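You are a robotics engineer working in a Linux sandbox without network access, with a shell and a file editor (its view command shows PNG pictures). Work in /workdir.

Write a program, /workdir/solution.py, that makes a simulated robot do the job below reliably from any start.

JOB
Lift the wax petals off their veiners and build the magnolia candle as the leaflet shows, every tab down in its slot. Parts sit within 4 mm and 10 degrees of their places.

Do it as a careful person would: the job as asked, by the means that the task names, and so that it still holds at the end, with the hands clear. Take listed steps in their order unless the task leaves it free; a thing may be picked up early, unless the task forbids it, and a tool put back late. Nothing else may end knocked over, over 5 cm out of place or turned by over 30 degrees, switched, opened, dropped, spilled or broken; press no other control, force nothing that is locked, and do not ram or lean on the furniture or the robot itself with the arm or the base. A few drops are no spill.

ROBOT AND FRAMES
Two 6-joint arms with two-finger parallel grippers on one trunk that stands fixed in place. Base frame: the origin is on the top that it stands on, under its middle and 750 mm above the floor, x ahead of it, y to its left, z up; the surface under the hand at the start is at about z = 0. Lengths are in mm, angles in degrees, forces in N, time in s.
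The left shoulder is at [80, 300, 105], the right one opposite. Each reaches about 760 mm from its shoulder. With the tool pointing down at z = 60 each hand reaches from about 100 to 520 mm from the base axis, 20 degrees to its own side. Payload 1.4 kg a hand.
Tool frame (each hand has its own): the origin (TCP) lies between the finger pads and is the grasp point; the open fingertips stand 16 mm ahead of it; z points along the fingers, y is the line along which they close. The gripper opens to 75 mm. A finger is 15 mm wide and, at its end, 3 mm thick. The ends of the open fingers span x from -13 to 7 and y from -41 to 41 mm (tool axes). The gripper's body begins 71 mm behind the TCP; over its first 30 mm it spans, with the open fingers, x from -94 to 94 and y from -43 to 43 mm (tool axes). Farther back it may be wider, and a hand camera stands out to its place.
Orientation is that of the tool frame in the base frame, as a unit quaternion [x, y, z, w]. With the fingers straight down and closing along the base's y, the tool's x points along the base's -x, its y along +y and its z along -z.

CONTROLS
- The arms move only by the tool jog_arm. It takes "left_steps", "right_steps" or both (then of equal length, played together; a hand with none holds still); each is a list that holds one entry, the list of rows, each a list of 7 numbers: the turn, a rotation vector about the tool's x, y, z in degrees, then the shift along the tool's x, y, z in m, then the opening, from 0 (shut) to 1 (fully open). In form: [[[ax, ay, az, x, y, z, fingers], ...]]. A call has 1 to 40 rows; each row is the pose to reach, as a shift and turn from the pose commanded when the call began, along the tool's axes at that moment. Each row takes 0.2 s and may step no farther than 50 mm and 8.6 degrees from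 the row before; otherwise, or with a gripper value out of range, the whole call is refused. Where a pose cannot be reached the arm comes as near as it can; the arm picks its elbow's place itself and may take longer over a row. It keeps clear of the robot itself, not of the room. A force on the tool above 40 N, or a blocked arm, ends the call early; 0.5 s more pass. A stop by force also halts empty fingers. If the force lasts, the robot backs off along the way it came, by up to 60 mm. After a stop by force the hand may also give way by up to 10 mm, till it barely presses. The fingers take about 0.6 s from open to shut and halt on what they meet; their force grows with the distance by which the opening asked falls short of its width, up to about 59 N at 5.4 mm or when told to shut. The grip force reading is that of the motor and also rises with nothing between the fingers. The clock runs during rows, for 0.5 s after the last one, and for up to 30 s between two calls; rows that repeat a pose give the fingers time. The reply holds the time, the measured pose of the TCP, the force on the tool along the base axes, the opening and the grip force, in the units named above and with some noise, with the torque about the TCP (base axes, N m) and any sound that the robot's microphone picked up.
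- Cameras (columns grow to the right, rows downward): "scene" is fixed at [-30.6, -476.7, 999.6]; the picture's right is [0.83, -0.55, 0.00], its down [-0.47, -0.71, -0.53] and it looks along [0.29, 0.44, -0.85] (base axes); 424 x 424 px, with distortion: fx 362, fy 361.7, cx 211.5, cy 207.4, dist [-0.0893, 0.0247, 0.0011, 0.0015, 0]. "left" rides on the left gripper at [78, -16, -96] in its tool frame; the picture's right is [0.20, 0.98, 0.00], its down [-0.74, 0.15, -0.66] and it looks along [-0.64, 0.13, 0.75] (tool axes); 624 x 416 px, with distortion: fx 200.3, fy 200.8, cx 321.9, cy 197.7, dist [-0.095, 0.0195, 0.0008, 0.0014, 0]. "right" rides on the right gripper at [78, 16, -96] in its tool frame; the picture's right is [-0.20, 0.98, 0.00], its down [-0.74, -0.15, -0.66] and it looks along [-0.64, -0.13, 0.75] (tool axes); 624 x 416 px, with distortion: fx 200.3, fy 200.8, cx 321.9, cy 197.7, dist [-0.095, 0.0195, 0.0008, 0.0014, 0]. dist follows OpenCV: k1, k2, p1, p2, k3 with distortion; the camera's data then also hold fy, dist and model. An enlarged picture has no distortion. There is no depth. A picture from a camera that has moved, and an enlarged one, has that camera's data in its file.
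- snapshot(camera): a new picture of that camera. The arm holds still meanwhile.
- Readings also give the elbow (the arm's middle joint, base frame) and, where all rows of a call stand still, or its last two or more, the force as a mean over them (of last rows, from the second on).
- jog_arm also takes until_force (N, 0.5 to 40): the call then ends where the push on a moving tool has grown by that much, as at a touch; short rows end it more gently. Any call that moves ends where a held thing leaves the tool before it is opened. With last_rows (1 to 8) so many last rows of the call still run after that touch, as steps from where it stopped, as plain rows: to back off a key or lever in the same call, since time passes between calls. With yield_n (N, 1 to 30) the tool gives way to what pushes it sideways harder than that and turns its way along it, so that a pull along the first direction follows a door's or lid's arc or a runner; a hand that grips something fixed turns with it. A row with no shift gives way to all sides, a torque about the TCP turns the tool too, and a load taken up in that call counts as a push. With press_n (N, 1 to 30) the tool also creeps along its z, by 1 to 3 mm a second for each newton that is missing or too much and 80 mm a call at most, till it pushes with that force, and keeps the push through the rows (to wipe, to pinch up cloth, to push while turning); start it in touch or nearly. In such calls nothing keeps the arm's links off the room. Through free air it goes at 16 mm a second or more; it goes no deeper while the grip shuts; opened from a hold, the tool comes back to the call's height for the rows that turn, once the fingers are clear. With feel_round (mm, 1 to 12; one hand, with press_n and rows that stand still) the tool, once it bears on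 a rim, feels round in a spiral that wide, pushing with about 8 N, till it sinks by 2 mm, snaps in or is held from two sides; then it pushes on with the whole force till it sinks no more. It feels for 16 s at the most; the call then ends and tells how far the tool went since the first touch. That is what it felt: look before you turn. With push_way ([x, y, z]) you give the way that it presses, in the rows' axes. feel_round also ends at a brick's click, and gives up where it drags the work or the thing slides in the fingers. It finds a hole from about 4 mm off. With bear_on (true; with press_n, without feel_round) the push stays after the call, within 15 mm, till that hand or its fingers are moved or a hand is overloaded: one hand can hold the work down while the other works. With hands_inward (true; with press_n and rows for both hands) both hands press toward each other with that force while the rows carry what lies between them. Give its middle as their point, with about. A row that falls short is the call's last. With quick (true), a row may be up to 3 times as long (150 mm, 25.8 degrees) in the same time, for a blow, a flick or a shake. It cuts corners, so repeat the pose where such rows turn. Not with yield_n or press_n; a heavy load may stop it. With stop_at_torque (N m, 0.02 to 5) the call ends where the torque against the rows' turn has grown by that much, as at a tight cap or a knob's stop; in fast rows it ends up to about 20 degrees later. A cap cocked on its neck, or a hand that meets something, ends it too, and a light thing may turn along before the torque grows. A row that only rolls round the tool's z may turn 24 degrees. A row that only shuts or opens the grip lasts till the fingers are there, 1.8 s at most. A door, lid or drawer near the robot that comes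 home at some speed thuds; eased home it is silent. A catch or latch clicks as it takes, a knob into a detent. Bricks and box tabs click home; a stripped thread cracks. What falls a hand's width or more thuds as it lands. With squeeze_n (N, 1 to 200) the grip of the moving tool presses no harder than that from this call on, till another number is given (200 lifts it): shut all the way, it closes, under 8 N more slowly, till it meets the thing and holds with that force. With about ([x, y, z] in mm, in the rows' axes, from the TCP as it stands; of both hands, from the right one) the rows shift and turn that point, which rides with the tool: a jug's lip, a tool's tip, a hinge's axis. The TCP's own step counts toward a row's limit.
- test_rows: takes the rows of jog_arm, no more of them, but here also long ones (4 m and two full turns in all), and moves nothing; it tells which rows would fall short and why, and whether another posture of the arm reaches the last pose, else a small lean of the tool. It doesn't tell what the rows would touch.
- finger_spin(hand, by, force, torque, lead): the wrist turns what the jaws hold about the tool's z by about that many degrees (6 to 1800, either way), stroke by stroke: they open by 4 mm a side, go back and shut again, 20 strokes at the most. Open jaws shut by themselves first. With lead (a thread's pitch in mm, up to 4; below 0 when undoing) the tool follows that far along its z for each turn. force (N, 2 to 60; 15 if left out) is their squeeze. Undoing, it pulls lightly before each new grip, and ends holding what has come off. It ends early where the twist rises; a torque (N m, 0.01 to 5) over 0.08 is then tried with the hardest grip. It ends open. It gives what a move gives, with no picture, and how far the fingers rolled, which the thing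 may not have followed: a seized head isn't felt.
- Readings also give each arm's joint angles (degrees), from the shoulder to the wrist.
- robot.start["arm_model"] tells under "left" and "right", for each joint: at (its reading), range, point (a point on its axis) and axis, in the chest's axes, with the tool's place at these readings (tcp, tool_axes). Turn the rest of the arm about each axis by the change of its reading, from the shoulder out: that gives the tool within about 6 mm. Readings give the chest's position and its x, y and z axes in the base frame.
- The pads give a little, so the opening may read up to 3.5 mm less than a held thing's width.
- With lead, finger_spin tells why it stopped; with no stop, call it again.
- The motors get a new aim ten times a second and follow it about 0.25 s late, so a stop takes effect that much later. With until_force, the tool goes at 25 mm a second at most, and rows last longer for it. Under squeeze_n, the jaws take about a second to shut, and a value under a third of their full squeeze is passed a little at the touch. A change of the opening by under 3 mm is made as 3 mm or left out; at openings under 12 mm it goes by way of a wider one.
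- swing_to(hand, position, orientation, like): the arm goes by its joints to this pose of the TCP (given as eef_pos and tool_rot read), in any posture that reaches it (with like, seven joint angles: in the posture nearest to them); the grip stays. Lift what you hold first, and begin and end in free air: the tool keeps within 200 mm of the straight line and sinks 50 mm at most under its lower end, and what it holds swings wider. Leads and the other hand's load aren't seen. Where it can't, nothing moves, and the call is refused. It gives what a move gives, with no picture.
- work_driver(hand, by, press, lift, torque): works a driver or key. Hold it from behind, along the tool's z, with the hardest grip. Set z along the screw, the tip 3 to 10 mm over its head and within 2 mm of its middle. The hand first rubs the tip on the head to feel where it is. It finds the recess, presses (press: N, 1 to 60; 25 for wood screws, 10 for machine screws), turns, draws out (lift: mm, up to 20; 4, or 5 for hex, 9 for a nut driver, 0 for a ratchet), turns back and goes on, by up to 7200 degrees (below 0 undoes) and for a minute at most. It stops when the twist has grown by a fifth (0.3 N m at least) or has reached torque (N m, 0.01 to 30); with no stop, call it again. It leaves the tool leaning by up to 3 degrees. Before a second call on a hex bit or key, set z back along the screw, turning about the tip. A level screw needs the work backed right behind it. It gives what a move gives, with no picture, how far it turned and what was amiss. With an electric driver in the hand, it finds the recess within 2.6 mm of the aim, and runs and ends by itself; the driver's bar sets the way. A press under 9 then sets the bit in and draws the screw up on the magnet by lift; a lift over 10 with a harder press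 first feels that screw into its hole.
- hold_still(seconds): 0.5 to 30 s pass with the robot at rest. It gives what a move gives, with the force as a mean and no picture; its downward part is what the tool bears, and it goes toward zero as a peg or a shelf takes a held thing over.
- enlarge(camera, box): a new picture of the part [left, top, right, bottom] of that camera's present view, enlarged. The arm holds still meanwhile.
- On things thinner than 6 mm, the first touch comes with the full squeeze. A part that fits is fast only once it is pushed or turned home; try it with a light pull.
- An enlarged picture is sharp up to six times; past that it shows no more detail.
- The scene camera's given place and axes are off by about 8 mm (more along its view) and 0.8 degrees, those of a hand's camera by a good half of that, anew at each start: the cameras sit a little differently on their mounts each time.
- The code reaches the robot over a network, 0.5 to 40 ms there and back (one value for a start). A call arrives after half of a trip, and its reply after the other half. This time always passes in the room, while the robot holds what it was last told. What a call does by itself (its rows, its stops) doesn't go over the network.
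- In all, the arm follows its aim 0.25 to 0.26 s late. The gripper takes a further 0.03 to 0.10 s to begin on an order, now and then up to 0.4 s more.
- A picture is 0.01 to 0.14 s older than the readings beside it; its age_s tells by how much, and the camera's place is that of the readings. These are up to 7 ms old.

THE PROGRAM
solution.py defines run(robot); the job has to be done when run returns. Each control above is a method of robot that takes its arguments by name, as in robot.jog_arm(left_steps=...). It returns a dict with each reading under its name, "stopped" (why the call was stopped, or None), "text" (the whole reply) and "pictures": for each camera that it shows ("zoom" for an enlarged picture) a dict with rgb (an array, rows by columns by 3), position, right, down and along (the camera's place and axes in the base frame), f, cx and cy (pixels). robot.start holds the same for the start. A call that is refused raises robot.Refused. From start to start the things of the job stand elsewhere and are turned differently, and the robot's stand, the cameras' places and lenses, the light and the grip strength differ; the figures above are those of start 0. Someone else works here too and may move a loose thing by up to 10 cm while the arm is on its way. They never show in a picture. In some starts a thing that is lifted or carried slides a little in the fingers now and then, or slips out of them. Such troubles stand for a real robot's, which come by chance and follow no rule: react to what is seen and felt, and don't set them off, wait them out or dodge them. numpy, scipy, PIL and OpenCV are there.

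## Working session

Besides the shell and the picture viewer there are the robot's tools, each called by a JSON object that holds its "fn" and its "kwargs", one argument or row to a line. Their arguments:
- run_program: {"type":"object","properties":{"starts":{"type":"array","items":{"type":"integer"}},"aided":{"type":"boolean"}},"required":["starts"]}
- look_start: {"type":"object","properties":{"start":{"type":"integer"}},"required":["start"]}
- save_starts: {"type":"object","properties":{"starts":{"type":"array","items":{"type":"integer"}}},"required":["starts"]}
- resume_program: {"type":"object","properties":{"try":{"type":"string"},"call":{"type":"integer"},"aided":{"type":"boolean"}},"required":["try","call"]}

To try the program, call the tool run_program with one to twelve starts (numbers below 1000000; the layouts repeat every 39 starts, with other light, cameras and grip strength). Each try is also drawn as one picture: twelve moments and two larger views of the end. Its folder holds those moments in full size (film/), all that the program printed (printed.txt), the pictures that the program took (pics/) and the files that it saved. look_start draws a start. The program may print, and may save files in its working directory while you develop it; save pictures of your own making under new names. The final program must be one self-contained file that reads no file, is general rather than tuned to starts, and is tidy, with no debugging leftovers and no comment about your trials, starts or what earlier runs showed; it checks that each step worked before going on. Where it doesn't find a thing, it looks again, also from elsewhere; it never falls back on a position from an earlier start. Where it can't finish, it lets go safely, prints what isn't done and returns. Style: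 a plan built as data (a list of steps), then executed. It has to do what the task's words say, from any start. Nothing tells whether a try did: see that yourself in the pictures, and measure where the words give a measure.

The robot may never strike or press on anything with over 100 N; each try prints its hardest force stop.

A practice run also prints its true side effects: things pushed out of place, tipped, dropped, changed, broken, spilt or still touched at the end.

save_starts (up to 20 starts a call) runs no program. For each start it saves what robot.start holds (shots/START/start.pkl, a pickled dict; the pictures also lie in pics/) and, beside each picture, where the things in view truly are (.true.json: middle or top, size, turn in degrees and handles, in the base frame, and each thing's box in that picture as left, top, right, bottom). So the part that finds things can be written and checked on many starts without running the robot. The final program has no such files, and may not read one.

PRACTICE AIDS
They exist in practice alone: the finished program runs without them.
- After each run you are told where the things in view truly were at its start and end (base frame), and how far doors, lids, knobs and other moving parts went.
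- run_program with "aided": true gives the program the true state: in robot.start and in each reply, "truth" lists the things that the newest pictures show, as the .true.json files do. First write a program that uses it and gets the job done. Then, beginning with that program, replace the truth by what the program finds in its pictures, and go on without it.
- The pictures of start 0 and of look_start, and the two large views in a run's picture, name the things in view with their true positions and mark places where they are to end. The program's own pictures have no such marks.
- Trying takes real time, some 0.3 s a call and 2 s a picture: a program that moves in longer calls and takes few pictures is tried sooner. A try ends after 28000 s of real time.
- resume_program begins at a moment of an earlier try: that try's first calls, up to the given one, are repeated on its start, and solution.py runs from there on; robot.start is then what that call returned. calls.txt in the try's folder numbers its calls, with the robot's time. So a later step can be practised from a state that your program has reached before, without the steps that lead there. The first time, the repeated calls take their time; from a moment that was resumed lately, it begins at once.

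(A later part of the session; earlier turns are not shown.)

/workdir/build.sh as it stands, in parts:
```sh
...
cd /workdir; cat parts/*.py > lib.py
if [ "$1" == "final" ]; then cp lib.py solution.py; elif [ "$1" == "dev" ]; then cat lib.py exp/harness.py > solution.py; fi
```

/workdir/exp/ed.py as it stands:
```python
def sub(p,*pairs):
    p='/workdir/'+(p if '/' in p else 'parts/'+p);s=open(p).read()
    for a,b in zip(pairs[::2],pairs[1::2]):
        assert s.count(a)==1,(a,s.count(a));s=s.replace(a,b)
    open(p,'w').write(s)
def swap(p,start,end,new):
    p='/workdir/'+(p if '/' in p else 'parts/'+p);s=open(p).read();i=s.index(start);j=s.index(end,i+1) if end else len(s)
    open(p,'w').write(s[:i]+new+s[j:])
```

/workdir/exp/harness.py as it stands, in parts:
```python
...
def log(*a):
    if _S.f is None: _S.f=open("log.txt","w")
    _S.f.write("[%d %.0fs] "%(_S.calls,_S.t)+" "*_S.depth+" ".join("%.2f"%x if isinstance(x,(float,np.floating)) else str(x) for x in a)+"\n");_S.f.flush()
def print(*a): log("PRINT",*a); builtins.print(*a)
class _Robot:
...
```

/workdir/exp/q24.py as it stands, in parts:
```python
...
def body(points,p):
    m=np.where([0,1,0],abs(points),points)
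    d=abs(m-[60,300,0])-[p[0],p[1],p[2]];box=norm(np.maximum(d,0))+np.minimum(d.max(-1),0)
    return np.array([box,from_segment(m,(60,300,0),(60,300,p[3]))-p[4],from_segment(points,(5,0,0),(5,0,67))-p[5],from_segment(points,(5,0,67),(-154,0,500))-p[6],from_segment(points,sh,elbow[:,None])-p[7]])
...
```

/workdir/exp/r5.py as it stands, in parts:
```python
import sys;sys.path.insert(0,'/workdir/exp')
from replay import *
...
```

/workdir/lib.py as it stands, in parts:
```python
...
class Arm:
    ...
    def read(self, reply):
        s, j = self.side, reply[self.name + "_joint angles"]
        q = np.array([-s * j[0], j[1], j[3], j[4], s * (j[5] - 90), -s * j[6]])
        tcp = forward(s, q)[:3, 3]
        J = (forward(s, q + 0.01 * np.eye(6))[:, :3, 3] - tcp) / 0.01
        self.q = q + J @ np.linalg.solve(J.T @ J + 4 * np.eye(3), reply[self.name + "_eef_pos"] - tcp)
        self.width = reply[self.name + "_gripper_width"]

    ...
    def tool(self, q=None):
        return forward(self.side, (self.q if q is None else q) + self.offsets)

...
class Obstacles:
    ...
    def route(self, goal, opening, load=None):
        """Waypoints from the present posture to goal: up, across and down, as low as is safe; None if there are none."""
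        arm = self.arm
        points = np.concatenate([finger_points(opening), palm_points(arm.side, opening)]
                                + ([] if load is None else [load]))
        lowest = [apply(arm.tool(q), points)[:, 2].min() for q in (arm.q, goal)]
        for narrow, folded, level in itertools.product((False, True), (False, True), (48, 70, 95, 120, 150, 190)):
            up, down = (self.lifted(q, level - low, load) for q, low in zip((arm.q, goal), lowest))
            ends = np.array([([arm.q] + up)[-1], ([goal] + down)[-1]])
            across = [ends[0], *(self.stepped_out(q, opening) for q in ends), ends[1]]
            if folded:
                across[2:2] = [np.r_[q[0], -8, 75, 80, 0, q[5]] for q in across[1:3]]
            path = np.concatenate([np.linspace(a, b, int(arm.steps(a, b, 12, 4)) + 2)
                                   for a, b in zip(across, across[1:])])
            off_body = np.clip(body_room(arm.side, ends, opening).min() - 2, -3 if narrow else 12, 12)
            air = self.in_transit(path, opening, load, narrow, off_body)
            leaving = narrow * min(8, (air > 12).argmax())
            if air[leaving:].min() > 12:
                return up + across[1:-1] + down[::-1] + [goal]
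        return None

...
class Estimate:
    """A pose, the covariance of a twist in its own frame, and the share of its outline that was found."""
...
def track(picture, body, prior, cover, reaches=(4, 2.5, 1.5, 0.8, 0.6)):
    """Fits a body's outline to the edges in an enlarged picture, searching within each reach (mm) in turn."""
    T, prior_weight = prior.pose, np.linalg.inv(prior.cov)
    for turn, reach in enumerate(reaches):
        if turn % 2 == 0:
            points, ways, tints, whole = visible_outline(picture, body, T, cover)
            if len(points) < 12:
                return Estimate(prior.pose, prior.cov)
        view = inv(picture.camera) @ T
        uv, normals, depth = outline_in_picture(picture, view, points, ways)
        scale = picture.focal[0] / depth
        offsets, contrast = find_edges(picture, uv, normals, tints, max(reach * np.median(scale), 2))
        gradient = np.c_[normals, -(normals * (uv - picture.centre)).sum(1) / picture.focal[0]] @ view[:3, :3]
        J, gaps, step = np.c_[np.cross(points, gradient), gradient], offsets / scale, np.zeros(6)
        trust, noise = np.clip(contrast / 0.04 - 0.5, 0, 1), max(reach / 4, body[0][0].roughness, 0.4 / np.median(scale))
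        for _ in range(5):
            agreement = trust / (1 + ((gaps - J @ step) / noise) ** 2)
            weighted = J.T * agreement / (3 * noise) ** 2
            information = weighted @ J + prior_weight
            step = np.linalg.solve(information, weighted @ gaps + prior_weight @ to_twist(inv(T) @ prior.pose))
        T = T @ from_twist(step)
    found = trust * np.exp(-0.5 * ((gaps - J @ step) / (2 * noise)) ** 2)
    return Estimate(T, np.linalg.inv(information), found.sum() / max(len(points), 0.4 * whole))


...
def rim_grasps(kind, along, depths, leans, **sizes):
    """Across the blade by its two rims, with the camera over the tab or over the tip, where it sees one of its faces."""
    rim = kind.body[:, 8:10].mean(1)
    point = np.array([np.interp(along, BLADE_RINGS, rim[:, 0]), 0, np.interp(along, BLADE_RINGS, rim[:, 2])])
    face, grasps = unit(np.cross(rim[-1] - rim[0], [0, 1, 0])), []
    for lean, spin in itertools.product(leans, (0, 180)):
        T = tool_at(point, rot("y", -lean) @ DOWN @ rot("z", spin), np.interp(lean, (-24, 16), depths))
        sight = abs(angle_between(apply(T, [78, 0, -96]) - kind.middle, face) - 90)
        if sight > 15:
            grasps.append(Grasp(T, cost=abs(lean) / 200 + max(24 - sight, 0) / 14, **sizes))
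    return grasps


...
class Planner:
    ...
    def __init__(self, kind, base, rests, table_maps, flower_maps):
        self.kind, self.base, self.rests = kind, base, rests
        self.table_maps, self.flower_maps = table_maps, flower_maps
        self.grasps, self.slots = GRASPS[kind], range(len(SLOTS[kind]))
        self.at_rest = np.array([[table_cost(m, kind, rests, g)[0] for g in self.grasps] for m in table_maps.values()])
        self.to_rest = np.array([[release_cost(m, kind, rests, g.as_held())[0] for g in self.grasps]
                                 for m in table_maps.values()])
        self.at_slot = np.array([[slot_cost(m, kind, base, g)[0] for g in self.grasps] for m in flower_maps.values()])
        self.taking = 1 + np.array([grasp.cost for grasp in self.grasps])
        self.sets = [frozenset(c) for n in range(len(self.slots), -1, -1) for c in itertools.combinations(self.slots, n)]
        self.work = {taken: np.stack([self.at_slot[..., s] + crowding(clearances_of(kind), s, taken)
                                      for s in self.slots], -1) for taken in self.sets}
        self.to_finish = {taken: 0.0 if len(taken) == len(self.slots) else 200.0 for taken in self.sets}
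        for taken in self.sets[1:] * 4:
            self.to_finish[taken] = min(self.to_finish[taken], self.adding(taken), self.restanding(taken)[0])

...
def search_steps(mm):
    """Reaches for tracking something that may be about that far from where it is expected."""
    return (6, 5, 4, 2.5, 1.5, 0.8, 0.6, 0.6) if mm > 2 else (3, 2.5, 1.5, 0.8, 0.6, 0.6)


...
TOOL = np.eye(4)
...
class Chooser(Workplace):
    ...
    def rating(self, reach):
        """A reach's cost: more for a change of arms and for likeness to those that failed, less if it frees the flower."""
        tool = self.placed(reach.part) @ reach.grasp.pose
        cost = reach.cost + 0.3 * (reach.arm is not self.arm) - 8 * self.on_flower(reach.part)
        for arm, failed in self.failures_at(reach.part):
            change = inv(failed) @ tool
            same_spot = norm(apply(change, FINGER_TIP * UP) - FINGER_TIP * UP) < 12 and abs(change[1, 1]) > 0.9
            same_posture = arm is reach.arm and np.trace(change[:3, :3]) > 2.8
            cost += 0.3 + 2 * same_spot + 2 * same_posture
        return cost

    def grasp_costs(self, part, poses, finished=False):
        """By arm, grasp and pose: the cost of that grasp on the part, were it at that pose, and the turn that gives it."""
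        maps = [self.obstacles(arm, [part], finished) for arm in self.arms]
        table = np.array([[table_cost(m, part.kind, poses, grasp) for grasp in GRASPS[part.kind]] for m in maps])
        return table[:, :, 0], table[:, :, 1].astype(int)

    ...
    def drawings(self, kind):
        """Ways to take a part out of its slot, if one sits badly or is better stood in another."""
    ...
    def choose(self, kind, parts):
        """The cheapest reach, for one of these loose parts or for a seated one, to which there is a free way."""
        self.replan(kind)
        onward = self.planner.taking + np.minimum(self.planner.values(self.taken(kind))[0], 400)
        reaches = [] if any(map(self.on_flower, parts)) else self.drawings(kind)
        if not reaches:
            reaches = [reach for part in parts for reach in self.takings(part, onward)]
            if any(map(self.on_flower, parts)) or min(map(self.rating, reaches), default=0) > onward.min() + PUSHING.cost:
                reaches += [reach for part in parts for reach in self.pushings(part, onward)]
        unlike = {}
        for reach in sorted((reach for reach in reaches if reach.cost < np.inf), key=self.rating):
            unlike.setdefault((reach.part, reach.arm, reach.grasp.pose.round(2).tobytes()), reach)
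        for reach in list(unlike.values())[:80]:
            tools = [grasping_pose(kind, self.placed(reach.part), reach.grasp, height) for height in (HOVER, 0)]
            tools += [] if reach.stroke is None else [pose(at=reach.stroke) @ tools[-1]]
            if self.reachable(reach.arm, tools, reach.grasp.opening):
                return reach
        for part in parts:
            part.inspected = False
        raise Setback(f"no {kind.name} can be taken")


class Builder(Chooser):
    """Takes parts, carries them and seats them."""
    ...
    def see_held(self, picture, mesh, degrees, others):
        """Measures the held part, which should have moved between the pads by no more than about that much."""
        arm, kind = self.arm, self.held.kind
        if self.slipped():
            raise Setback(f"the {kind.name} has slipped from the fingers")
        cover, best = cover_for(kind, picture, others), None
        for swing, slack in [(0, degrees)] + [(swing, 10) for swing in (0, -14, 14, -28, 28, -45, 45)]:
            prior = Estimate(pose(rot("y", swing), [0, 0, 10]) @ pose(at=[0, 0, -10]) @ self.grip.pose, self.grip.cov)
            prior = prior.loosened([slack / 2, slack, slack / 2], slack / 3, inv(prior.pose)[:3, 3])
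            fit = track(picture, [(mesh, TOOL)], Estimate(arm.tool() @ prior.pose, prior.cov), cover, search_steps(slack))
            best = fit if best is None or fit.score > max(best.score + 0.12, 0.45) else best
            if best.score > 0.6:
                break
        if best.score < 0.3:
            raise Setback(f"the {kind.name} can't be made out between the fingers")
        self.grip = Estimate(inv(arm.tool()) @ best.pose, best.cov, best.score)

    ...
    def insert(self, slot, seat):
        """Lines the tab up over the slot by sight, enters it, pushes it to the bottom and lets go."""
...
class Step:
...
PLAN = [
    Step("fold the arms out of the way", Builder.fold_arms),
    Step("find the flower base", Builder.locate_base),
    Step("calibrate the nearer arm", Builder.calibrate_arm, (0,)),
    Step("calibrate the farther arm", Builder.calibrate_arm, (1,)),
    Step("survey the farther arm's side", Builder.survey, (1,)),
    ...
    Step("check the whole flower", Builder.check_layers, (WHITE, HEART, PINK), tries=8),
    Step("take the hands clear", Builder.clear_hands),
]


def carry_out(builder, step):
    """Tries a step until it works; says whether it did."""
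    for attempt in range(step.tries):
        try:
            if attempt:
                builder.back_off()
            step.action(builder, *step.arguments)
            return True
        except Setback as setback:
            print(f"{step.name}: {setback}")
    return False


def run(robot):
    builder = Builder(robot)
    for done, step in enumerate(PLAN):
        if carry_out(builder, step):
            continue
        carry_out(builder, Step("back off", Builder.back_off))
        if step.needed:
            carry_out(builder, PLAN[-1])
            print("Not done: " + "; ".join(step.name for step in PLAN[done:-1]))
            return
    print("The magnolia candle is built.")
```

View /workdir/v/a.png

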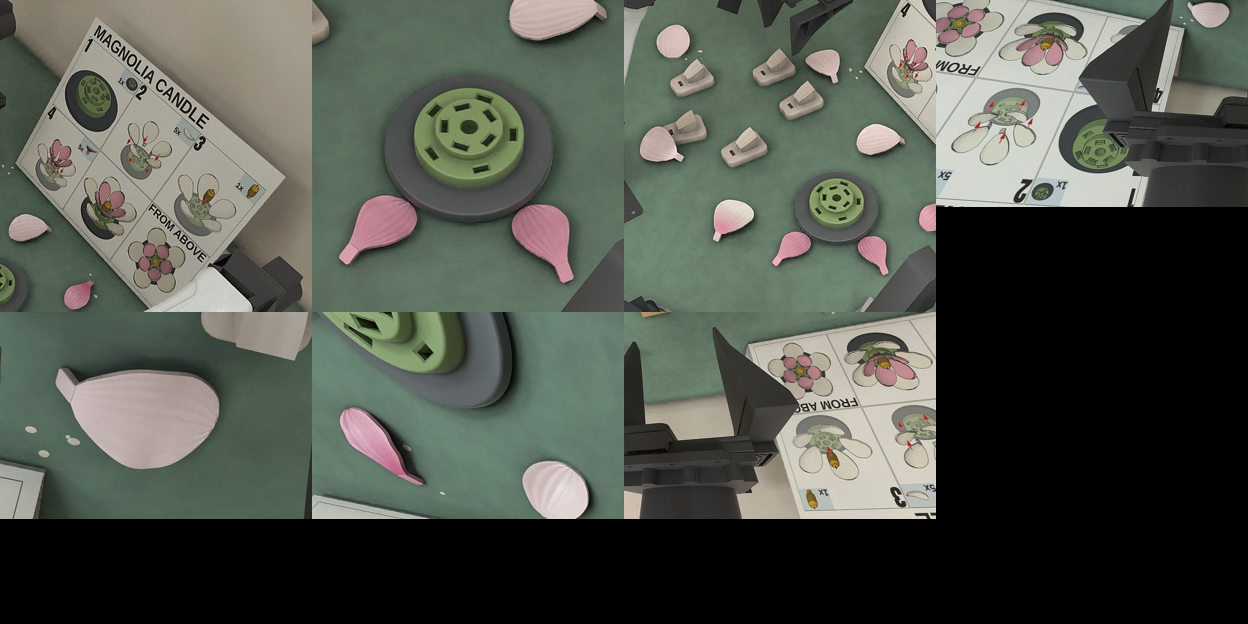

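```bash
cd /workdir && cp -r parts src/parts_064pre && python3 - <<'E'
import sys
sys.path.insert(0,'/workdir/exp')
from ed import *
sub('c_room.py','"""Waypoints from the present posture to goal: up, across and down, as low as is safe; None if there are none."""','"""Waypoints from here to goal: up, across and down, as low as is safe; None if there are none."""')
sub('e_vision.py','''        trust, noise = np.clip(contrast / 0.04 - 0.5, 0, 1), max(reach / 4, body[0][0].roughness, 0.4 / np.median(scale))
''','''        trust = np.clip(contrast / 0.04 - 0.5, 0, 1)
        noise = max(reach / 4, body[0][0].roughness, 0.4 / np.median(scale))
''')
sub('g_planning.py','"""Across the blade by its two rims, with the camera over the tab or over the tip, where it sees one of its faces."""','"""Across the blade by its two rims, with the camera over the tab or over the tip, in sight of one face."""',
'''        self.sets = [frozenset(c) for n in range(len(self.slots), -1, -1) for c in itertools.combinations(self.slots, n)]
''','''        self.sets = [frozenset(taken) for count in range(len(self.slots), -1, -1)
                     for taken in itertools.combinations(self.slots, count)]
''')
sub('i_building.py','"""A reach\'s cost: more for a change of arms and for likeness to those that failed, less if it frees the flower."""','"""A reach\'s cost: more for a change of arms or for being like a failed one, less if it frees the flower."""',
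'"""By arm, grasp and pose: the cost of that grasp on the part, were it at that pose, and the turn that gives it."""','"""By arm, grasp and pose: the cost of that grasp on the part at that pose, and the turn that gives it."""',
'''        reaches = [] if any(map(self.on_flower, parts)) else self.drawings(kind)
''','''        fallen = any(map(self.on_flower, parts))
        reaches = [] if fallen else self.drawings(kind)
''',
'if any(map(self.on_flower, parts)) or min(map(self.rating','if fallen or min(map(self.rating',
'''            fit = track(picture, [(mesh, TOOL)], Estimate(arm.tool() @ prior.pose, prior.cov), cover, search_steps(slack))
''','''            prior.pose = arm.tool() @ prior.pose
            fit = track(picture, [(mesh, TOOL)], prior, cover, search_steps(slack))
''',
'''        except Setback as setback:
            print(f"{step.name}: {setback}")
''','''        except (Setback, builder.arm.robot.Refused, ValueError) as setback:     # ValueError: a fit that broke down
            print(f"{step.name}: {setback}")
''',
'''    Step("take the hands clear", Builder.clear_hands),
]
''',''']
BACK_OFF = Step("back off", Builder.back_off)
FINISH = Step("put down what is held and take the hands clear", Builder.clear_hands, tries=5)
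''')
swap('i_building.py','def run(robot):','print("The magnolia candle is built.")','''def run(robot):
    builder, not_done = Builder(robot), []
    for done, step in enumerate(PLAN):
        if not carry_out(builder, step):
            carry_out(builder, BACK_OFF)
            if step.needed:
                not_done = PLAN[done:]
                break
    if not carry_out(builder, FINISH):
        not_done.append(FINISH)
    print("Not done: " + "; ".join(step.name for step in not_done) if not_done else "The magnolia candle is built.")''')
E
tail -32 parts/i_building.py; cat exp/ed.py; awk 'length > 120 {print FILENAME": "FNR": "length}' parts/*.py
./build.sh dev; python3 - <<'E'
import re,collections,ast
src=open('/workdir/lib.py').read()
t=ast.parse(src)
names=collections.Counter()
for n in ast.walk(t):
    if isinstance(n,ast.Name): names[n.id]+=isinstance(n.ctx,ast.Load)
    elif isinstance(n,ast.Attribute): names[n.attr]+=isinstance(n.ctx,ast.Load)
for n in ast.walk(t):
    if isinstance(n,(ast.FunctionDef,ast.ClassDef)) and names[n.name]==0: print('unused def',n.name)
    if isinstance(n,ast.FunctionDef):
        loads={m.id for m in ast.walk(n) if isinstance(m,ast.Name) and isinstance(m.ctx,ast.Load)}
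        st={m.id for m in ast.walk(n) if isinstance(m,ast.Name) and isinstance(m.ctx,ast.Store)}|{a.arg for a in n.args.args}
        for s in st-loads-{'_','self'}: print('unused local',n.name,s)
print([k for k,v in names.items() if v==0])
E
```

```text
    *seating_steps(HEART),
    *seating_steps(PINK),
    Step("check the whole flower", Builder.check_layers, (WHITE, HEART, PINK), tries=8),
]
BACK_OFF = Step("back off", Builder.back_off)
FINISH = Step("put down what is held and take the hands clear", Builder.clear_hands, tries=5)


def carry_out(builder, step):
    """Tries a step until it works; says whether it did."""
    for attempt in range(step.tries):
        try:
            if attempt:
                builder.back_off()
            step.action(builder, *step.arguments)
            return True
        except (Setback, builder.arm.robot.Refused, ValueError) as setback:     # ValueError: a fit that broke down
            print(f"{step.name}: {setback}")
    return False


def run(robot):
    builder, not_done = Builder(robot), []
    for done, step in enumerate(PLAN):
        if not carry_out(builder, step):
            carry_out(builder, BACK_OFF)
            if step.needed:
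                not_done = PLAN[done:]
                break
    if not carry_out(builder, FINISH):
        not_done.append(FINISH)
    print("Not done: " + "; ".join(step.name for step in not_done) if not_done else "The magnolia candle is built.")print("The magnolia candle is built.")
def sub(p,*pairs):
    p='/workdir/'+(p if '/' in p else 'parts/'+p);s=open(p).read()
    for a,b in zip(pairs[::2],pairs[1::2]):
        assert s.count(a)==1,(a,s.count(a));s=s.replace(a,b)
    open(p,'w').write(s)
def swap(p,start,end,new):
    p='/workdir/'+(p if '/' in p else 'parts/'+p);s=open(p).read();i=s.index(start);j=s.index(end,i+1) if end else len(s)
    open(p,'w').write(s[:i]+new+s[j:])
parts/i_building.py: 587: 154Traceback (most recent call last):
  File "<stdin>", line 3, in <module>
    return compile(source, filename, mode, flags,
                   _feature_version=feature_version, optimize=optimize)
  File "<unknown>", line 2281
    print("Not done: " + "; ".join(step.name for step in not_done) if not_done else "The magnolia candle is built.")print("The magnolia candle is built.")
                                                                                                                    ^^^^^
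SyntaxError: invalid syntax
```

```bash
cd /workdir && python3 - <<'E'
import sys
sys.path.insert(0,'/workdir/exp')
from ed import *
sub('i_building.py','built.")print("The magnolia candle is built.")','built.")')
sub('exp/harness.py','def print(*a): log("PRINT",*a); builtins.print(*a)','''import sys as _sys
def print(*a):
    log("PRINT",*a); builtins.print(*a)
    if _sys.exc_info()[0] not in (None,Setback): log(traceback.format_exc());builtins.print(traceback.format_exc()[-500:])''')
E
cat > exp/unused.py <<'E'
import re,collections,ast
src=open('/workdir/lib.py').read()
t=ast.parse(src)
names=collections.Counter()
for n in ast.walk(t):
    if isinstance(n,ast.Name): names[n.id]+=isinstance(n.ctx,ast.Load)
    elif isinstance(n,ast.Attribute): names[n.attr]+=isinstance(n.ctx,ast.Load)
for n in ast.walk(t):
    if isinstance(n,(ast.FunctionDef,ast.ClassDef)) and names[n.name]==0: print('unused def',n.name)
    if isinstance(n,ast.FunctionDef):
        loads={m.id for m in ast.walk(n) if isinstance(m,ast.Name) and isinstance(m.ctx,ast.Load)}
        st={m.id for m in ast.walk(n) if isinstance(m,ast.Name) and isinstance(m.ctx,ast.Store)}|{a.arg for a in n.args.args}
        for s in st-loads-{'_','self'}: print('unused local',n.name,s)
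print([k for k,v in names.items() if v==0])
E
./build.sh dev; python3 exp/unused.py; awk 'length > 120 {print FILENAME": "FNR": "length}' parts/*.py; python3 -c "import solution"
```

```text
unused def run
unused def __post_init__
['_']
```

{"fn": "run_program", "kwargs": {
  "starts": [46,47,48,49,50,51,52,53,54],
  "aided": true
}}

```text
start 46: the program ran to its end; ended at 1277 s after 736 calls; force stops 0; side effects: none; picture: runs/064_start46/film.png
truly, at the start (base frame, mm): large white petal middle [263.0, -11.0, 10.0], turned 90.0 degrees; large white petal middle [128.0, -112.0, 2.0], turned -155.0 degrees; large white petal middle [250.0, 206.0, 18.0], turned 49.0 degrees; large white petal middle [457.0, -242.0, 2.0], turned 74.0 degrees; large white petal middle [477.0, 197.0, 2.0], turned -70.0 degrees; small pink petal middle [186.0, -284.0, 2.0], turned -153.0 degrees; small pink petal middle [125.0, -431.0, 2.0], turned 63.0 degrees; small pink petal middle [170.0, -542.0, 2.0], turned -13.0 degrees; small pink petal middle [494.0, -525.0, 2.0], turned 116.0 degrees; small pink petal middle [448.0, -385.0, 2.0], turned -175.0 degrees; yellow candle heart middle [354.0, -579.0, 26.0], turned -129.0 degrees; small casting veiner middle [267.0, -495.0, 22.0], turned 0.0 degrees; large casting veiner middle [263.0, 217.0, 19.0], turned 28.0 degrees; large casting veiner middle [399.0, 130.0, 19.0], turned 0.0 degrees; small casting veiner middle [267.0, -410.0, 22.0], turned 0.0 degrees; large casting veiner middle [274.0, 100.0, 19.0], turned 0.0 degrees
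truly, at the end (base frame, mm): large white petal middle [316.0, -97.0, 39.0], turned 108.0 degrees; large white petal middle [385.0, -191.0, 39.0], turned -36.0 degrees; large white petal middle [385.0, -119.0, 39.0], turned 36.0 degrees; large white petal middle [316.0, -213.0, 39.0], turned -108.0 degrees; large white petal middle [274.0, -155.0, 39.0], turned 180.0 degrees; small pink petal middle [306.0, -176.0, 52.0], turned -144.0 degrees; small pink petal middle [371.0, -155.0, 52.0], turned 0.0 degrees; small pink petal middle [306.0, -134.0, 52.0], turned 144.0 degrees; small pink petal middle [346.0, -189.0, 52.0], turned -72.0 degrees; small pink petal middle [346.0, -121.0, 52.0], turned 72.0 degrees; yellow candle heart middle [335.0, -155.0, 50.0], turned 91.0 degrees; large casting veiner middle [263.0, 217.0, 19.0], turned 28.0 degrees; small casting veiner middle [267.0, -410.0, 22.0], turned 0.0 degrees; small casting veiner middle [267.0, -495.0, 22.0], turned 0.0 degrees; small casting veiner middle [267.0, -325.0, 22.0], turned 0.0 degrees; large casting veiner middle [274.0, 100.0, 19.0], turned 0.0 degrees
The magnolia candle is built.

start 47: the program ran to its end; ended at 1068 s after 657 calls; force stops 0; side effects: none; picture: runs/064_start47/film.png
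truly, at the start (base frame, mm): large white petal middle [460.0, -46.0, 2.0], turned -4.0 degrees; large white petal middle [284.0, 100.0, 27.0], turned 0.0 degrees; large white petal middle [148.0, 3.0, 2.0], turned -128.0 degrees; large white petal middle [466.0, 47.0, 9.0], turned -178.0 degrees; large white petal middle [405.0, 167.0, 6.0], turned 59.0 degrees; small pink petal middle [170.0, -188.0, 2.0], turned -173.0 degrees; small pink petal middle [477.0, -255.0, 2.0], turned 20.0 degrees; small pink petal middle [280.0, -576.0, 2.0], turned 153.0 degrees; small pink petal middle [186.0, -504.0, 2.0], turned 83.0 degrees; small pink petal middle [334.0, -248.0, 2.0], turned 63.0 degrees; small casting veiner middle [392.0, -355.0, 22.0], turned 0.0 degrees; small casting veiner middle [267.0, -325.0, 22.0], turned 0.0 degrees; large casting veiner middle [439.0, 152.0, 19.0], turned -29.0 degrees; small casting veiner middle [392.0, -440.0, 22.0], turned 0.0 degrees; flower base middle [335.0, -155.0, 18.0], turned -90.0 degrees; large casting veiner middle [274.0, 185.0, 19.0], turned 0.0 degrees
truly, at the end (base frame, mm): large white petal middle [385.0, -119.0, 39.0], turned 36.0 degrees; large white petal middle [385.0, -191.0, 39.0], turned -36.0 degrees; large white petal middle [316.0, -97.0, 39.0], turned 108.0 degrees; large white petal middle [273.0, -155.0, 39.0], turned 180.0 degrees; large white petal middle [316.0, -213.0, 39.0], turned -108.0 degrees; small pink petal middle [306.0, -134.0, 52.0], turned 144.0 degrees; small pink petal middle [371.0, -155.0, 52.0], turned 0.0 degrees; small pink petal middle [306.0, -176.0, 52.0], turned -144.0 degrees; small pink petal middle [346.0, -189.0, 52.0], turned -72.0 degrees; small pink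 petal middle [346.0, -121.0, 52.0], turned 72.0 degrees; yellow candle heart middle [335.0, -155.0, 50.0], turned -141.0 degrees; small casting veiner middle [267.0, -410.0, 22.0], turned 0.0 degrees; small casting veiner middle [267.0, -495.0, 22.0], turned 0.0 degrees; small casting veiner middle [267.0, -325.0, 22.0], turned 0.0 degrees; large casting veiner middle [274.0, 185.0, 19.0], turned 0.0 degrees; small casting veiner middle [392.0, -440.0, 22.0], turned 0.0 degrees
The magnolia candle is built.

start 48: the program ran to its end; ended at 1275 s after 747 calls; force stops 0; side effects: none; picture: runs/064_start48/film.png
truly, at the start (base frame, mm): large white petal middle [514.0, 419.0, 2.0], turned 87.0 degrees; large white petal middle [163.0, 379.0, 27.0], turned 27.0 degrees; large white petal middle [159.0, 229.0, 2.0], turned -22.0 degrees; large white petal middle [449.0, 244.0, 2.0], turned 72.0 degrees; large white petal middle [384.0, 532.0, 2.0], turned 130.0 degrees; small pink petal middle [205.0, -45.0, 2.0], turned -83.0 degrees; small pink petal middle [467.0, 69.0, 2.0], turned -124.0 degrees; small pink petal middle [310.0, 27.0, 2.0], turned -154.0 degrees; small pink petal middle [490.0, -72.0, 2.0], turned 76.0 degrees; small pink petal middle [198.0, -271.0, 2.0], turned 64.0 degrees; yellow candle heart middle [121.0, -54.0, 26.0], turned 58.0 degrees; peg block middle [395.0, -225.0, 8.0], turned -90.0 degrees; small casting veiner middle [392.0, -140.0, 22.0], turned 0.0 degrees; large casting veiner middle [274.0, 485.0, 19.0], turned 0.0 degrees; small casting veiner middle [267.0, -110.0, 22.0], turned 0.0 degrees; small casting veiner middle [392.0, -55.0, 22.0], turned 0.0 degrees
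truly, at the end (base frame, mm): large white petal middle [274.0, 145.0, 39.0], turned 180.0 degrees; large white petal middle [316.0, 203.0, 39.0], turned 108.0 degrees; large white petal middle [385.0, 181.0, 39.0], turned 36.0 degrees; large white petal middle [316.0, 87.0, 39.0], turned -108.0 degrees; large white petal middle [385.0, 109.0, 39.0], turned -36.0 degrees; small pink petal middle [306.0, 124.0, 52.0], turned -144.0 degrees; small pink petal middle [346.0, 111.0, 52.0], turned -72.0 degrees; small pink petal middle [306.0, 166.0, 52.0], turned 144.0 degrees; small pink petal middle [371.0, 145.0, 52.0], turned 0.0 degrees; small pink petal middle [346.0, 179.0, 52.0], turned 72.0 degrees; yellow candle heart middle [335.0, 145.0, 50.0], turned -87.0 degrees; large casting veiner middle [155.0, 375.0, 19.0], turned 27.0 degrees; small casting veiner middle [267.0, -195.0, 22.0], turned 0.0 degrees; large casting veiner middle [274.0, 485.0, 19.0], turned 0.0 degrees; large casting veiner middle [274.0, 315.0, 19.0], turned 0.0 degrees; peg block middle [395.0, -225.0, 8.0], turned -90.0 degrees
The magnolia candle is built.

start 49: the program ran to its end; ended at 1137 s after 704 calls; force stops 0; side effects: none; picture: runs/064_start49/film.png
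truly, at the start (base frame, mm): large white petal middle [164.0, 235.0, 2.0], turned -65.0 degrees; large white petal middle [254.0, 505.0, 23.0], turned -173.0 degrees; large white petal middle [107.0, 587.0, 2.0], turned 76.0 degrees; large white petal middle [421.0, 416.0, 9.0], turned 131.0 degrees; large white petal middle [405.0, 596.0, 2.0], turned -43.0 degrees; small pink petal middle [196.0, 161.0, 2.0], turned 142.0 degrees; small pink petal middle [450.0, 318.0, 2.0], turned 54.0 degrees; small pink petal middle [266.0, -78.0, 2.0], turned -26.0 degrees; small pink petal middle [457.0, 91.0, 2.0], turned -42.0 degrees; small pink petal middle [220.0, -182.0, 2.0], turned -70.0 degrees; yellow candle heart middle [102.0, 156.0, 26.0], turned 101.0 degrees; flower base middle [335.0, 245.0, 18.0], turned -90.0 degrees; large casting veiner middle [372.0, 453.0, 19.0], turned 0.0 degrees; large casting veiner middle [274.0, 415.0, 19.0], turned 0.0 degrees; peg block middle [395.0, -125.0, 8.0], turned -90.0 degrees; leaflet middle [614.0, 229.0, 133.0], turned -87.0 degrees
truly, at the end (base frame, mm): large white petal middle [385.0, 209.0, 39.0], turned -36.0 degrees; large white petal middle [316.0, 186.0, 39.0], turned -108.0 degrees; large white petal middle [385.0, 281.0, 39.0], turned 36.0 degrees; large white petal middle [316.0, 303.0, 39.0], turned 108.0 degrees; large white petal middle [274.0, 245.0, 39.0], turned -180.0 degrees; small pink petal middle [346.0, 279.0, 52.0], turned 72.0 degrees; small pink petal middle [306.0, 266.0, 52.0], turned 144.0 degrees; small pink petal middle [371.0, 246.0, 52.0], turned 0.0 degrees; small pink petal middle [346.0, 211.0, 52.0], turned -72.0 degrees; small pink petal middle [306.0, 224.0, 52.0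], turned -144.0 degrees; yellow candle heart middle [335.0, 245.0, 50.0], turned 122.0 degrees; large casting veiner middle [274.0, 415.0, 19.0], turned 0.0 degrees; large casting veiner middle [209.0, 505.0, 19.0], turned 12.0 degrees; large casting veiner middle [372.0, 453.0, 19.0], turned 0.0 degrees; large casting veiner middle [274.0, 585.0, 19.0], turned 0.0 degrees; small casting veiner middle [205.0, -83.0, 22.0], turned -8.0 degrees
The magnolia candle is built.

start 50: the program ran to its end; ended at 1358 s after 805 calls; force stops 0; side effects: none; picture: runs/064_start50/film.png
truly, at the start (base frame, mm): large white petal middle [184.0, 239.0, 2.0], turned -175.0 degrees; large white petal middle [288.0, 199.0, 27.0], turned -5.0 degrees; large white petal middle [501.0, 306.0, 2.0], turned 75.0 degrees; large white petal middle [437.0, 69.0, 2.0], turned 50.0 degrees; large white petal middle [103.0, 11.0, 2.0], turned -116.0 degrees; small pink petal middle [228.0, -126.0, 2.0], turned 43.0 degrees; small pink petal middle [479.0, -139.0, 2.0], turned -55.0 degrees; small pink petal middle [294.0, -543.0, 2.0], turned -97.0 degrees; small pink petal middle [475.0, -36.0, 2.0], turned 118.0 degrees; small pink petal middle [380.0, -319.0, 2.0], turned 100.0 degrees; yellow candle heart middle [480.0, -318.0, 26.0], turned 35.0 degrees; small casting veiner middle [392.0, -255.0, 22.0], turned 0.0 degrees; large casting veiner middle [399.0, 230.0, 19.0], turned 0.0 degrees; small casting veiner middle [345.0, -349.0, 22.0], turned -21.0 degrees; large casting veiner middle [274.0, 285.0, 19.0], turned 0.0 degrees; small casting veiner middle [267.0, -310.0, 22.0], turned 0.0 degrees
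truly, at the end (base frame, mm): large white petal middle [385.0, -19.0, 39.0], turned 36.0 degrees; large white petal middle [273.0, -55.0, 39.0], turned -180.0 degrees; large white petal middle [316.0, -113.0, 39.0], turned -108.0 degrees; large white petal middle [316.0, 4.0, 39.0], turned 108.0 degrees; large white petal middle [385.0, -91.0, 39.0], turned -36.0 degrees; small pink petal middle [346.0, -21.0, 52.0], turned 72.0 degrees; small pink petal middle [306.0, -76.0, 52.0], turned -144.0 degrees; small pink petal middle [347.0, -89.0, 52.0], turned -72.0 degrees; small pink petal middle [306.0, -34.0, 52.0], turned 144.0 degrees; small pink petal middle [371.0, -55.0, 52.0], turned 0.0 degrees; yellow candle heart middle [335.0, -55.0, 50.0], turned 51.0 degrees; small casting veiner middle [267.0, -395.0, 22.0], turned 0.0 degrees; small casting veiner middle [267.0, -310.0, 22.0], turned 0.0 degrees; large casting veiner middle [274.0, 285.0, 19.0], turned 0.0 degrees; small casting veiner middle [345.0, -349.0, 22.0], turned -21.0 degrees; small casting veiner middle [267.0, -225.0, 22.0], turned 0.0 degrees
seat pink petal 3 of 5: the pink petal won't go down in its slot
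The magnolia candle is built.

start 51: the program ran to its end; ended at 1211 s after 713 calls; force stops 0; side effects: none; picture: runs/064_start51/film.png
truly, at the start (base frame, mm): large white petal middle [414.0, 98.0, 2.0], turned -151.0 degrees; large white petal middle [45.0, 158.0, 2.0], turned -154.0 degrees; large white petal middle [361.0, 453.0, 2.0], turned 69.0 degrees; large white petal middle [141.0, 142.0, 2.0], turned -106.0 degrees; large white petal middle [457.0, 278.0, 4.0], turned -137.0 degrees; small pink petal middle [406.0, -140.0, 2.0], turned 174.0 degrees; small pink petal middle [244.0, -413.0, 2.0], turned 145.0 degrees; small pink petal middle [116.0, -114.0, 2.0], turned 155.0 degrees; small pink petal middle [274.0, 118.0, 2.0], turned 90.0 degrees; small pink petal middle [413.0, -8.0, 2.0], turned 70.0 degrees; yellow candle heart middle [338.0, -125.0, 26.0], turned -36.0 degrees; large casting veiner middle [414.0, 304.0, 19.0], turned -25.0 degrees; small casting veiner middle [342.0, -290.0, 22.0], turned 0.0 degrees; large casting veiner middle [349.0, 195.0, 19.0], turned 0.0 degrees; peg block middle [345.0, -375.0, 8.0], turned -90.0 degrees; small casting veiner middle [342.0, -205.0, 22.0], turned 0.0 degrees
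truly, at the end (base frame, mm): large white petal middle [266.0, 53.0, 39.0], turned 108.0 degrees; large white petal middle [335.0, -41.0, 39.0], turned -36.0 degrees; large white petal middle [335.0, 31.0, 39.0], turned 36.0 degrees; large white petal middle [266.0, -63.0, 39.0], turned -108.0 degrees; large white petal middle [223.0, -5.0, 39.0], turned -180.0 degrees; small pink petal middle [296.0, 29.0, 52.0], turned 72.0 degrees; small pink petal middle [256.0, 16.0, 52.0], turned 144.0 degrees; small pink petal middle [321.0, -5.0, 52.0], turned 0.0 degrees; small pink petal middle [296.0, -39.0, 52.0], turned -72.0 degrees; small pink petal middle [256.0, -26.0, 52.0], turned -144.0 degrees; yellow candle heart middle [285.0, -5.0, 50.0], turned -16.0 degrees; small casting veiner middle [217.0, -345.0, 22.0], turned 0.0 degrees; large casting veiner middle [224.0, 335.0, 19.0], turned 0.0 degrees; small casting veiner middle [217.0, -260.0, 22.0], turned 0.0 degrees; peg block middle [345.0, -375.0, 8.0], turned -90.0 degrees; large casting veiner middle [224.0, 250.0, 19.0], turned 0.0 degrees
seat white petal 5 of 5: the left arm stopped short: stopped in row 9 (left hand): the held thing left the tool; the commanded pose is now the measured one
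The magnolia candle is built.

start 52: the program ran to its end; ended at 1128 s after 685 calls; force stops 0; side effects: none; picture: runs/064_start52/film.png
truly, at the start (base frame, mm): large white petal middle [169.0, 394.0, 2.0], turned -95.0 degrees; large white petal middle [93.0, 150.0, 2.0], turned -51.0 degrees; large white petal middle [185.0, 191.0, 2.0], turned -77.0 degrees; large white petal middle [431.0, 537.0, 2.0], turned 88.0 degrees; large white petal middle [475.0, 444.0, 2.0], turned -89.0 degrees; small pink petal middle [165.0, -15.0, 2.0], turned -137.0 degrees; small pink petal middle [270.0, 25.0, 2.0], turned -111.0 degrees; small pink petal middle [313.0, -178.0, 10.0], turned -163.0 degrees; small pink petal middle [536.0, -205.0, 2.0], turned 153.0 degrees; small pink petal middle [147.0, -195.0, 2.0], turned 28.0 degrees; yellow candle heart middle [450.0, 143.0, 26.0], turned -150.0 degrees; large casting veiner middle [399.0, 345.0, 19.0], turned 0.0 degrees; peg block middle [395.0, -225.0, 8.0], turned -90.0 degrees; large casting veiner middle [274.0, 315.0, 19.0], turned 0.0 degrees; large casting veiner middle [399.0, 430.0, 19.0], turned 0.0 degrees; flower base middle [335.0, 145.0, 18.0], turned -90.0 degrees
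truly, at the end (base frame, mm): large white petal middle [316.0, 203.0, 39.0], turned 108.0 degrees; large white petal middle [385.0, 109.0, 39.0], turned -36.0 degrees; large white petal middle [385.0, 181.0, 39.0], turned 36.0 degrees; large white petal middle [316.0, 87.0, 39.0], turned -108.0 degrees; large white petal middle [274.0, 145.0, 39.0], turned 180.0 degrees; small pink petal middle [346.0, 111.0, 52.0], turned -72.0 degrees; small pink petal middle [306.0, 166.0, 52.0], turned 144.0 degrees; small pink petal middle [347.0, 179.0, 52.0], turned 72.0 degrees; small pink petal middle [371.0, 145.0, 52.0], turned 0.0 degrees; small pink petal middle [306.0, 124.0, 52.0], turned -144.0 degrees; yellow candle heart middle [335.0, 145.0, 50.0], turned -131.0 degrees; large casting veiner middle [274.0, 400.0, 19.0], turned 0.0 degrees; large casting veiner middle [274.0, 485.0, 19.0], turned 0.0 degrees; small casting veiner middle [266.0, -195.0, 22.0], turned 1.0 degrees; large casting veiner middle [274.0, 315.0, 19.0], turned 0.0 degrees; peg block middle [395.0, -225.0, 8.0], turned -90.0 degrees
seat pink petal 3 of 5: the right arm stopped short: stopped in row 8 (right hand): the held thing left the tool; the commanded pose is now the measured one
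The magnolia candle is built.

start 53: the program ran to its end; ended at 1313 s after 776 calls; force stops 0; side effects: none; picture: runs/064_start53/film.png
truly, at the start (base frame, mm): large white petal middle [459.0, 169.0, 2.0], turned -68.0 degrees; large white petal middle [186.0, 198.0, 2.0], turned -12.0 degrees; large white petal middle [101.0, 466.0, 8.0], turned -41.0 degrees; large white petal middle [561.0, 446.0, 2.0], turned 174.0 degrees; large white petal middle [385.0, 420.0, 27.0], turned 9.0 degrees; small pink petal middle [192.0, 125.0, 2.0], turned 133.0 degrees; small pink petal middle [320.0, -304.0, 2.0], turned -26.0 degrees; small pink petal middle [417.0, -336.0, 2.0], turned 27.0 degrees; small pink petal middle [394.0, 273.0, 2.0], turned 21.0 degrees; small pink petal middle [467.0, 95.0, 2.0], turned 8.0 degrees; yellow candle heart middle [202.0, -164.0, 26.0], turned -53.0 degrees; large casting veiner middle [399.0, 345.0, 19.0], turned 0.0 degrees; peg block middle [395.0, -225.0, 8.0], turned -90.0 degrees; large casting veiner middle [274.0, 315.0, 19.0], turned 0.0 degrees; large casting veiner middle [376.0, 419.0, 19.0], turned 9.0 degrees; flower base middle [335.0, 145.0, 18.0], turned -90.0 degrees
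truly, at the end (base frame, mm): large white petal middle [316.0, 87.0, 39.0], turned -108.0 degrees; large white petal middle [385.0, 109.0, 39.0], turned -36.0 degrees; large white petal middle [274.0, 145.0, 39.0], turned -180.0 degrees; large white petal middle [316.0, 204.0, 39.0], turned 108.0 degrees; large white petal middle [385.0, 181.0, 39.0], turned 36.0 degrees; small pink petal middle [306.0, 124.0, 52.0], turned -144.0 degrees; small pink petal middle [306.0, 166.0, 52.0], turned 144.0 degrees; small pink petal middle [371.0, 145.0, 52.0], turned 0.0 degrees; small pink petal middle [346.0, 179.0, 52.0], turned 72.0 degrees; small pink petal middle [346.0, 111.0, 52.0], turned -72.0 degrees; yellow candle heart middle [335.0, 145.0, 50.0], turned 104.0 degrees; large casting veiner middle [127.0, 429.0, 19.0], turned -36.0 degrees; large casting veiner middle [274.0, 400.0, 19.0], turned 0.0 degrees; small casting veiner middle [267.0, -195.0, 22.0], turned 0.0 degrees; large casting veiner middle [274.0, 315.0, 19.0], turned 0.0 degrees; peg block middle [395.0, -225.0, 8.0], turned -90.0 degrees
move any pink petal out of the flower's way: the pink petal isn't where it was
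The magnolia candle is built.

start 54: the program ran to its end; ended at 1586 s after 851 calls; force stops 0; side effects: none; picture: runs/064_start54/film.png
truly, at the start (base frame, mm): large white petal middle [290.0, 157.0, 27.0], turned -3.0 degrees; large white petal middle [301.0, 300.0, 27.0], turned 2.0 degrees; large white petal middle [420.0, 485.0, 2.0], turned 10.0 degrees; large white petal middle [182.0, 251.0, 2.0], turned 100.0 degrees; large white petal middle [204.0, 68.0, 2.0], turned -73.0 degrees; small pink petal middle [333.0, -78.0, 2.0], turned -159.0 degrees; small pink petal middle [194.0, -140.0, 2.0], turned -8.0 degrees; small pink petal middle [516.0, -370.0, 2.0], turned -20.0 degrees; small pink petal middle [453.0, -143.0, 2.0], turned 158.0 degrees; small pink petal middle [189.0, -368.0, 2.0], turned 167.0 degrees; yellow candle heart middle [485.0, -33.0, 26.0], turned 171.0 degrees; large casting veiner middle [399.0, 330.0, 19.0], turned 0.0 degrees; large casting veiner middle [399.0, 245.0, 19.0], turned 0.0 degrees; peg block middle [395.0, -325.0, 8.0], turned -90.0 degrees; small casting veiner middle [392.0, -240.0, 22.0], turned 0.0 degrees; large casting veiner middle [291.0, 300.0, 19.0], turned 2.0 degrees
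truly, at the end (base frame, mm): large white petal middle [385.0, 81.0, 39.0], turned 36.0 degrees; large white petal middle [316.0, -13.0, 39.0], turned -108.0 degrees; large white petal middle [273.0, 45.0, 39.0], turned -180.0 degrees; large white petal middle [316.0, 103.0, 39.0], turned 108.0 degrees; large white petal middle [385.0, 9.0, 39.0], turned -36.0 degrees; small pink petal middle [371.0, 45.0, 52.0], turned 0.0 degrees; small pink petal middle [306.0, 66.0, 52.0], turned 144.0 degrees; small pink petal middle [346.0, 79.0, 52.0], turned 72.0 degrees; small pink petal middle [346.0, 11.0, 52.0], turned -72.0 degrees; small pink petal middle [306.0, 24.0, 52.0], turned -144.0 degrees; yellow candle heart middle [335.0, 45.0, 50.0], turned -170.0 degrees; large casting veiner middle [274.0, 385.0, 19.0], turned 0.0 degrees; small casting veiner middle [267.0, -295.0, 22.0], turned 0.0 degrees; large casting veiner middle [291.0, 300.0, 19.0], turned 2.0 degrees; peg block middle [395.0, -325.0, 8.0], turned -90.0 degrees; large casting veiner middle [399.0, 330.0, 19.0], turned 0.0 degrees
seat pink petal 1 of 5: the pink petal isn't where it was
The magnolia candle is built.
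```

```bash
cd /workdir; cp -r parts src/parts_064; cat ev.sh; grep -n "PRINT\|STOPPED\|TEXT\|BAD" runs/064_start*/log.txt | cut -c1-230 | grep -v "built"
```

```text
#!/bin/bash
# ev.sh RUN [from]: the main events
grep -h "choose\|refind\|PRINT\|set_down\|insert\|TEXT\|BAD\|review" /workdir/runs/$1/log.txt | awk -v a=${2:-0} -v b=${3:-9999} '{n=substr($1,2)+0; if(n>=a&&n<=b)print}' | sed 's/ [0-9]*s\]/]/;s/  */ /g;s/stopped short: stopped in row.*held thing/held thing/;s/; the commanded pose is now.*//;s/ petal//g;s/ at \[[^]]*\]//;s/choose ->/C/;s/\([0-9]\)\.[0-9]*\([] ]\)/\1\2/g' | cut -c1-${W:-130}
runs/064_start46/log.txt:417:[627 1087s]  TEXT right hand would fall short: row 36, 37, 38, 39, 40 (row 36: the arm would meet the robot's body; short by 14.0 mm and 0.0 degrees; another posture of the arm reaches the last pose)
runs/064_start46/log.txt:418:[628 1087s]  TEXT right hand would fall short: row 32, 33, 34, 35, 36, 37, 38, 39, 40 (row 32: the arm would meet the robot's body; short by 4.0 mm and 0.0 degrees; another posture of the arm reaches t
runs/064_start49/log.txt:163:[293 514s]  check_seated -> white 1 0.89 [2.64 2.96 0.71] BAD true [316.0, 303.0, 39.0] yaw 108.0 tilt 4
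runs/064_start49/log.txt:235:[374 639s]  check_seated -> white 0 0.74 [1.38 4.11 3.01] BAD | white 3 0.81 [-0.08  0.47  0.77] ok | white 1 0.74 [1.1  2.46 2.58] ok | white 4 0.84 [0.41 2.23 2.21] ok | white 2 0.83 [1.16 1.5  0.55]
runs/064_start49/log.txt:237:[376 644s]  check_seated -> white 0 0.86 [2.55 3.   0.67] BAD true [385.0, 281.0, 39.0] yaw 36.0 tilt 4
runs/064_start50/log.txt:159:[298 566s]  check_seated -> white 0 0.84 [2.3  2.6  0.42] BAD true [385.0, -19.0, 39.0] yaw 36.0 tilt 4
runs/064_start50/log.txt:391:[585 993s] PRINT seat pink petal 3 of 5: the pink petal won't go down in its slot
runs/064_start50/log.txt:535:[802 1350s]  check_seated -> white 2 0.83 [0.26 0.58 0.53] ok | white 0 0.27 [-0.13  0.32  0.32] BAD | white 3 0.94 [0.12 0.32 0.38] ok | white 1 0.96 [0.1  0.51 0.6 ] ok | white 4 0.89 [-0.    0.1   0
runs/064_start51/log.txt:224:[375 681s]  STOPPED jog_arm stopped in row 9 (left hand): the held thing left the tool; the commanded pose is now the measured one
runs/064_start51/log.txt:225:[376 681s] PRINT seat white petal 5 of 5: the left arm stopped short: stopped in row 9 (left hand): the held thing left the tool; the commanded pose is now the measured one
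runs/064_start51/log.txt:281:[451 797s]  check_seated -> white 2 0.86 [2.5  3.01 0.64] BAD true [223.0, -5.0, 39.0] yaw 180.0 tilt 4
runs/064_start52/log.txt:351:[527 857s]  STOPPED jog_arm stopped in row 8 (right hand): the held thing left the tool; the commanded pose is now the measured one
runs/064_start52/log.txt:352:[528 858s] PRINT seat pink petal 3 of 5: the right arm stopped short: stopped in row 8 (right hand): the held thing left the tool; the commanded pose is now the measured one
runs/064_start52/log.txt:461:[682 1119s]  check_seated -> white 0 0.79 [0.04 0.36 0.36] ok | white 4 0.93 [0.03 0.36 0.37] ok | white 3 0.00 [0.38 0.68 0.45] BAD | white 1 0.96 [0.08 0.44 0.57] ok | white 2 0.89 [0.32 0.59 0.46] o
runs/064_start53/log.txt:53:[140 269s] PRINT move any pink petal out of the flower's way: the pink petal isn't where it was
runs/064_start53/log.txt:256:[411 738s]  check_seated -> white 2 0.92 [2.5  3.04 0.68] BAD true [273.0, 145.0, 39.0] yaw -180.0 tilt 4
runs/064_start53/log.txt:518:[773 1304s]  check_seated -> white 0 0.85 [0.09 0.4  0.49] ok | white 3 0.00 [0.31 0.94 0.82] BAD | white 4 0.91 [0.05 0.4  0.4 ] ok | white 1 0.89 [0.19 0.51 0.72] ok | white 2 0.91 [0.17 0.3  0.26] o
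runs/064_start54/log.txt:270:[440 807s] PRINT seat pink petal 1 of 5: the pink petal isn't where it was
```

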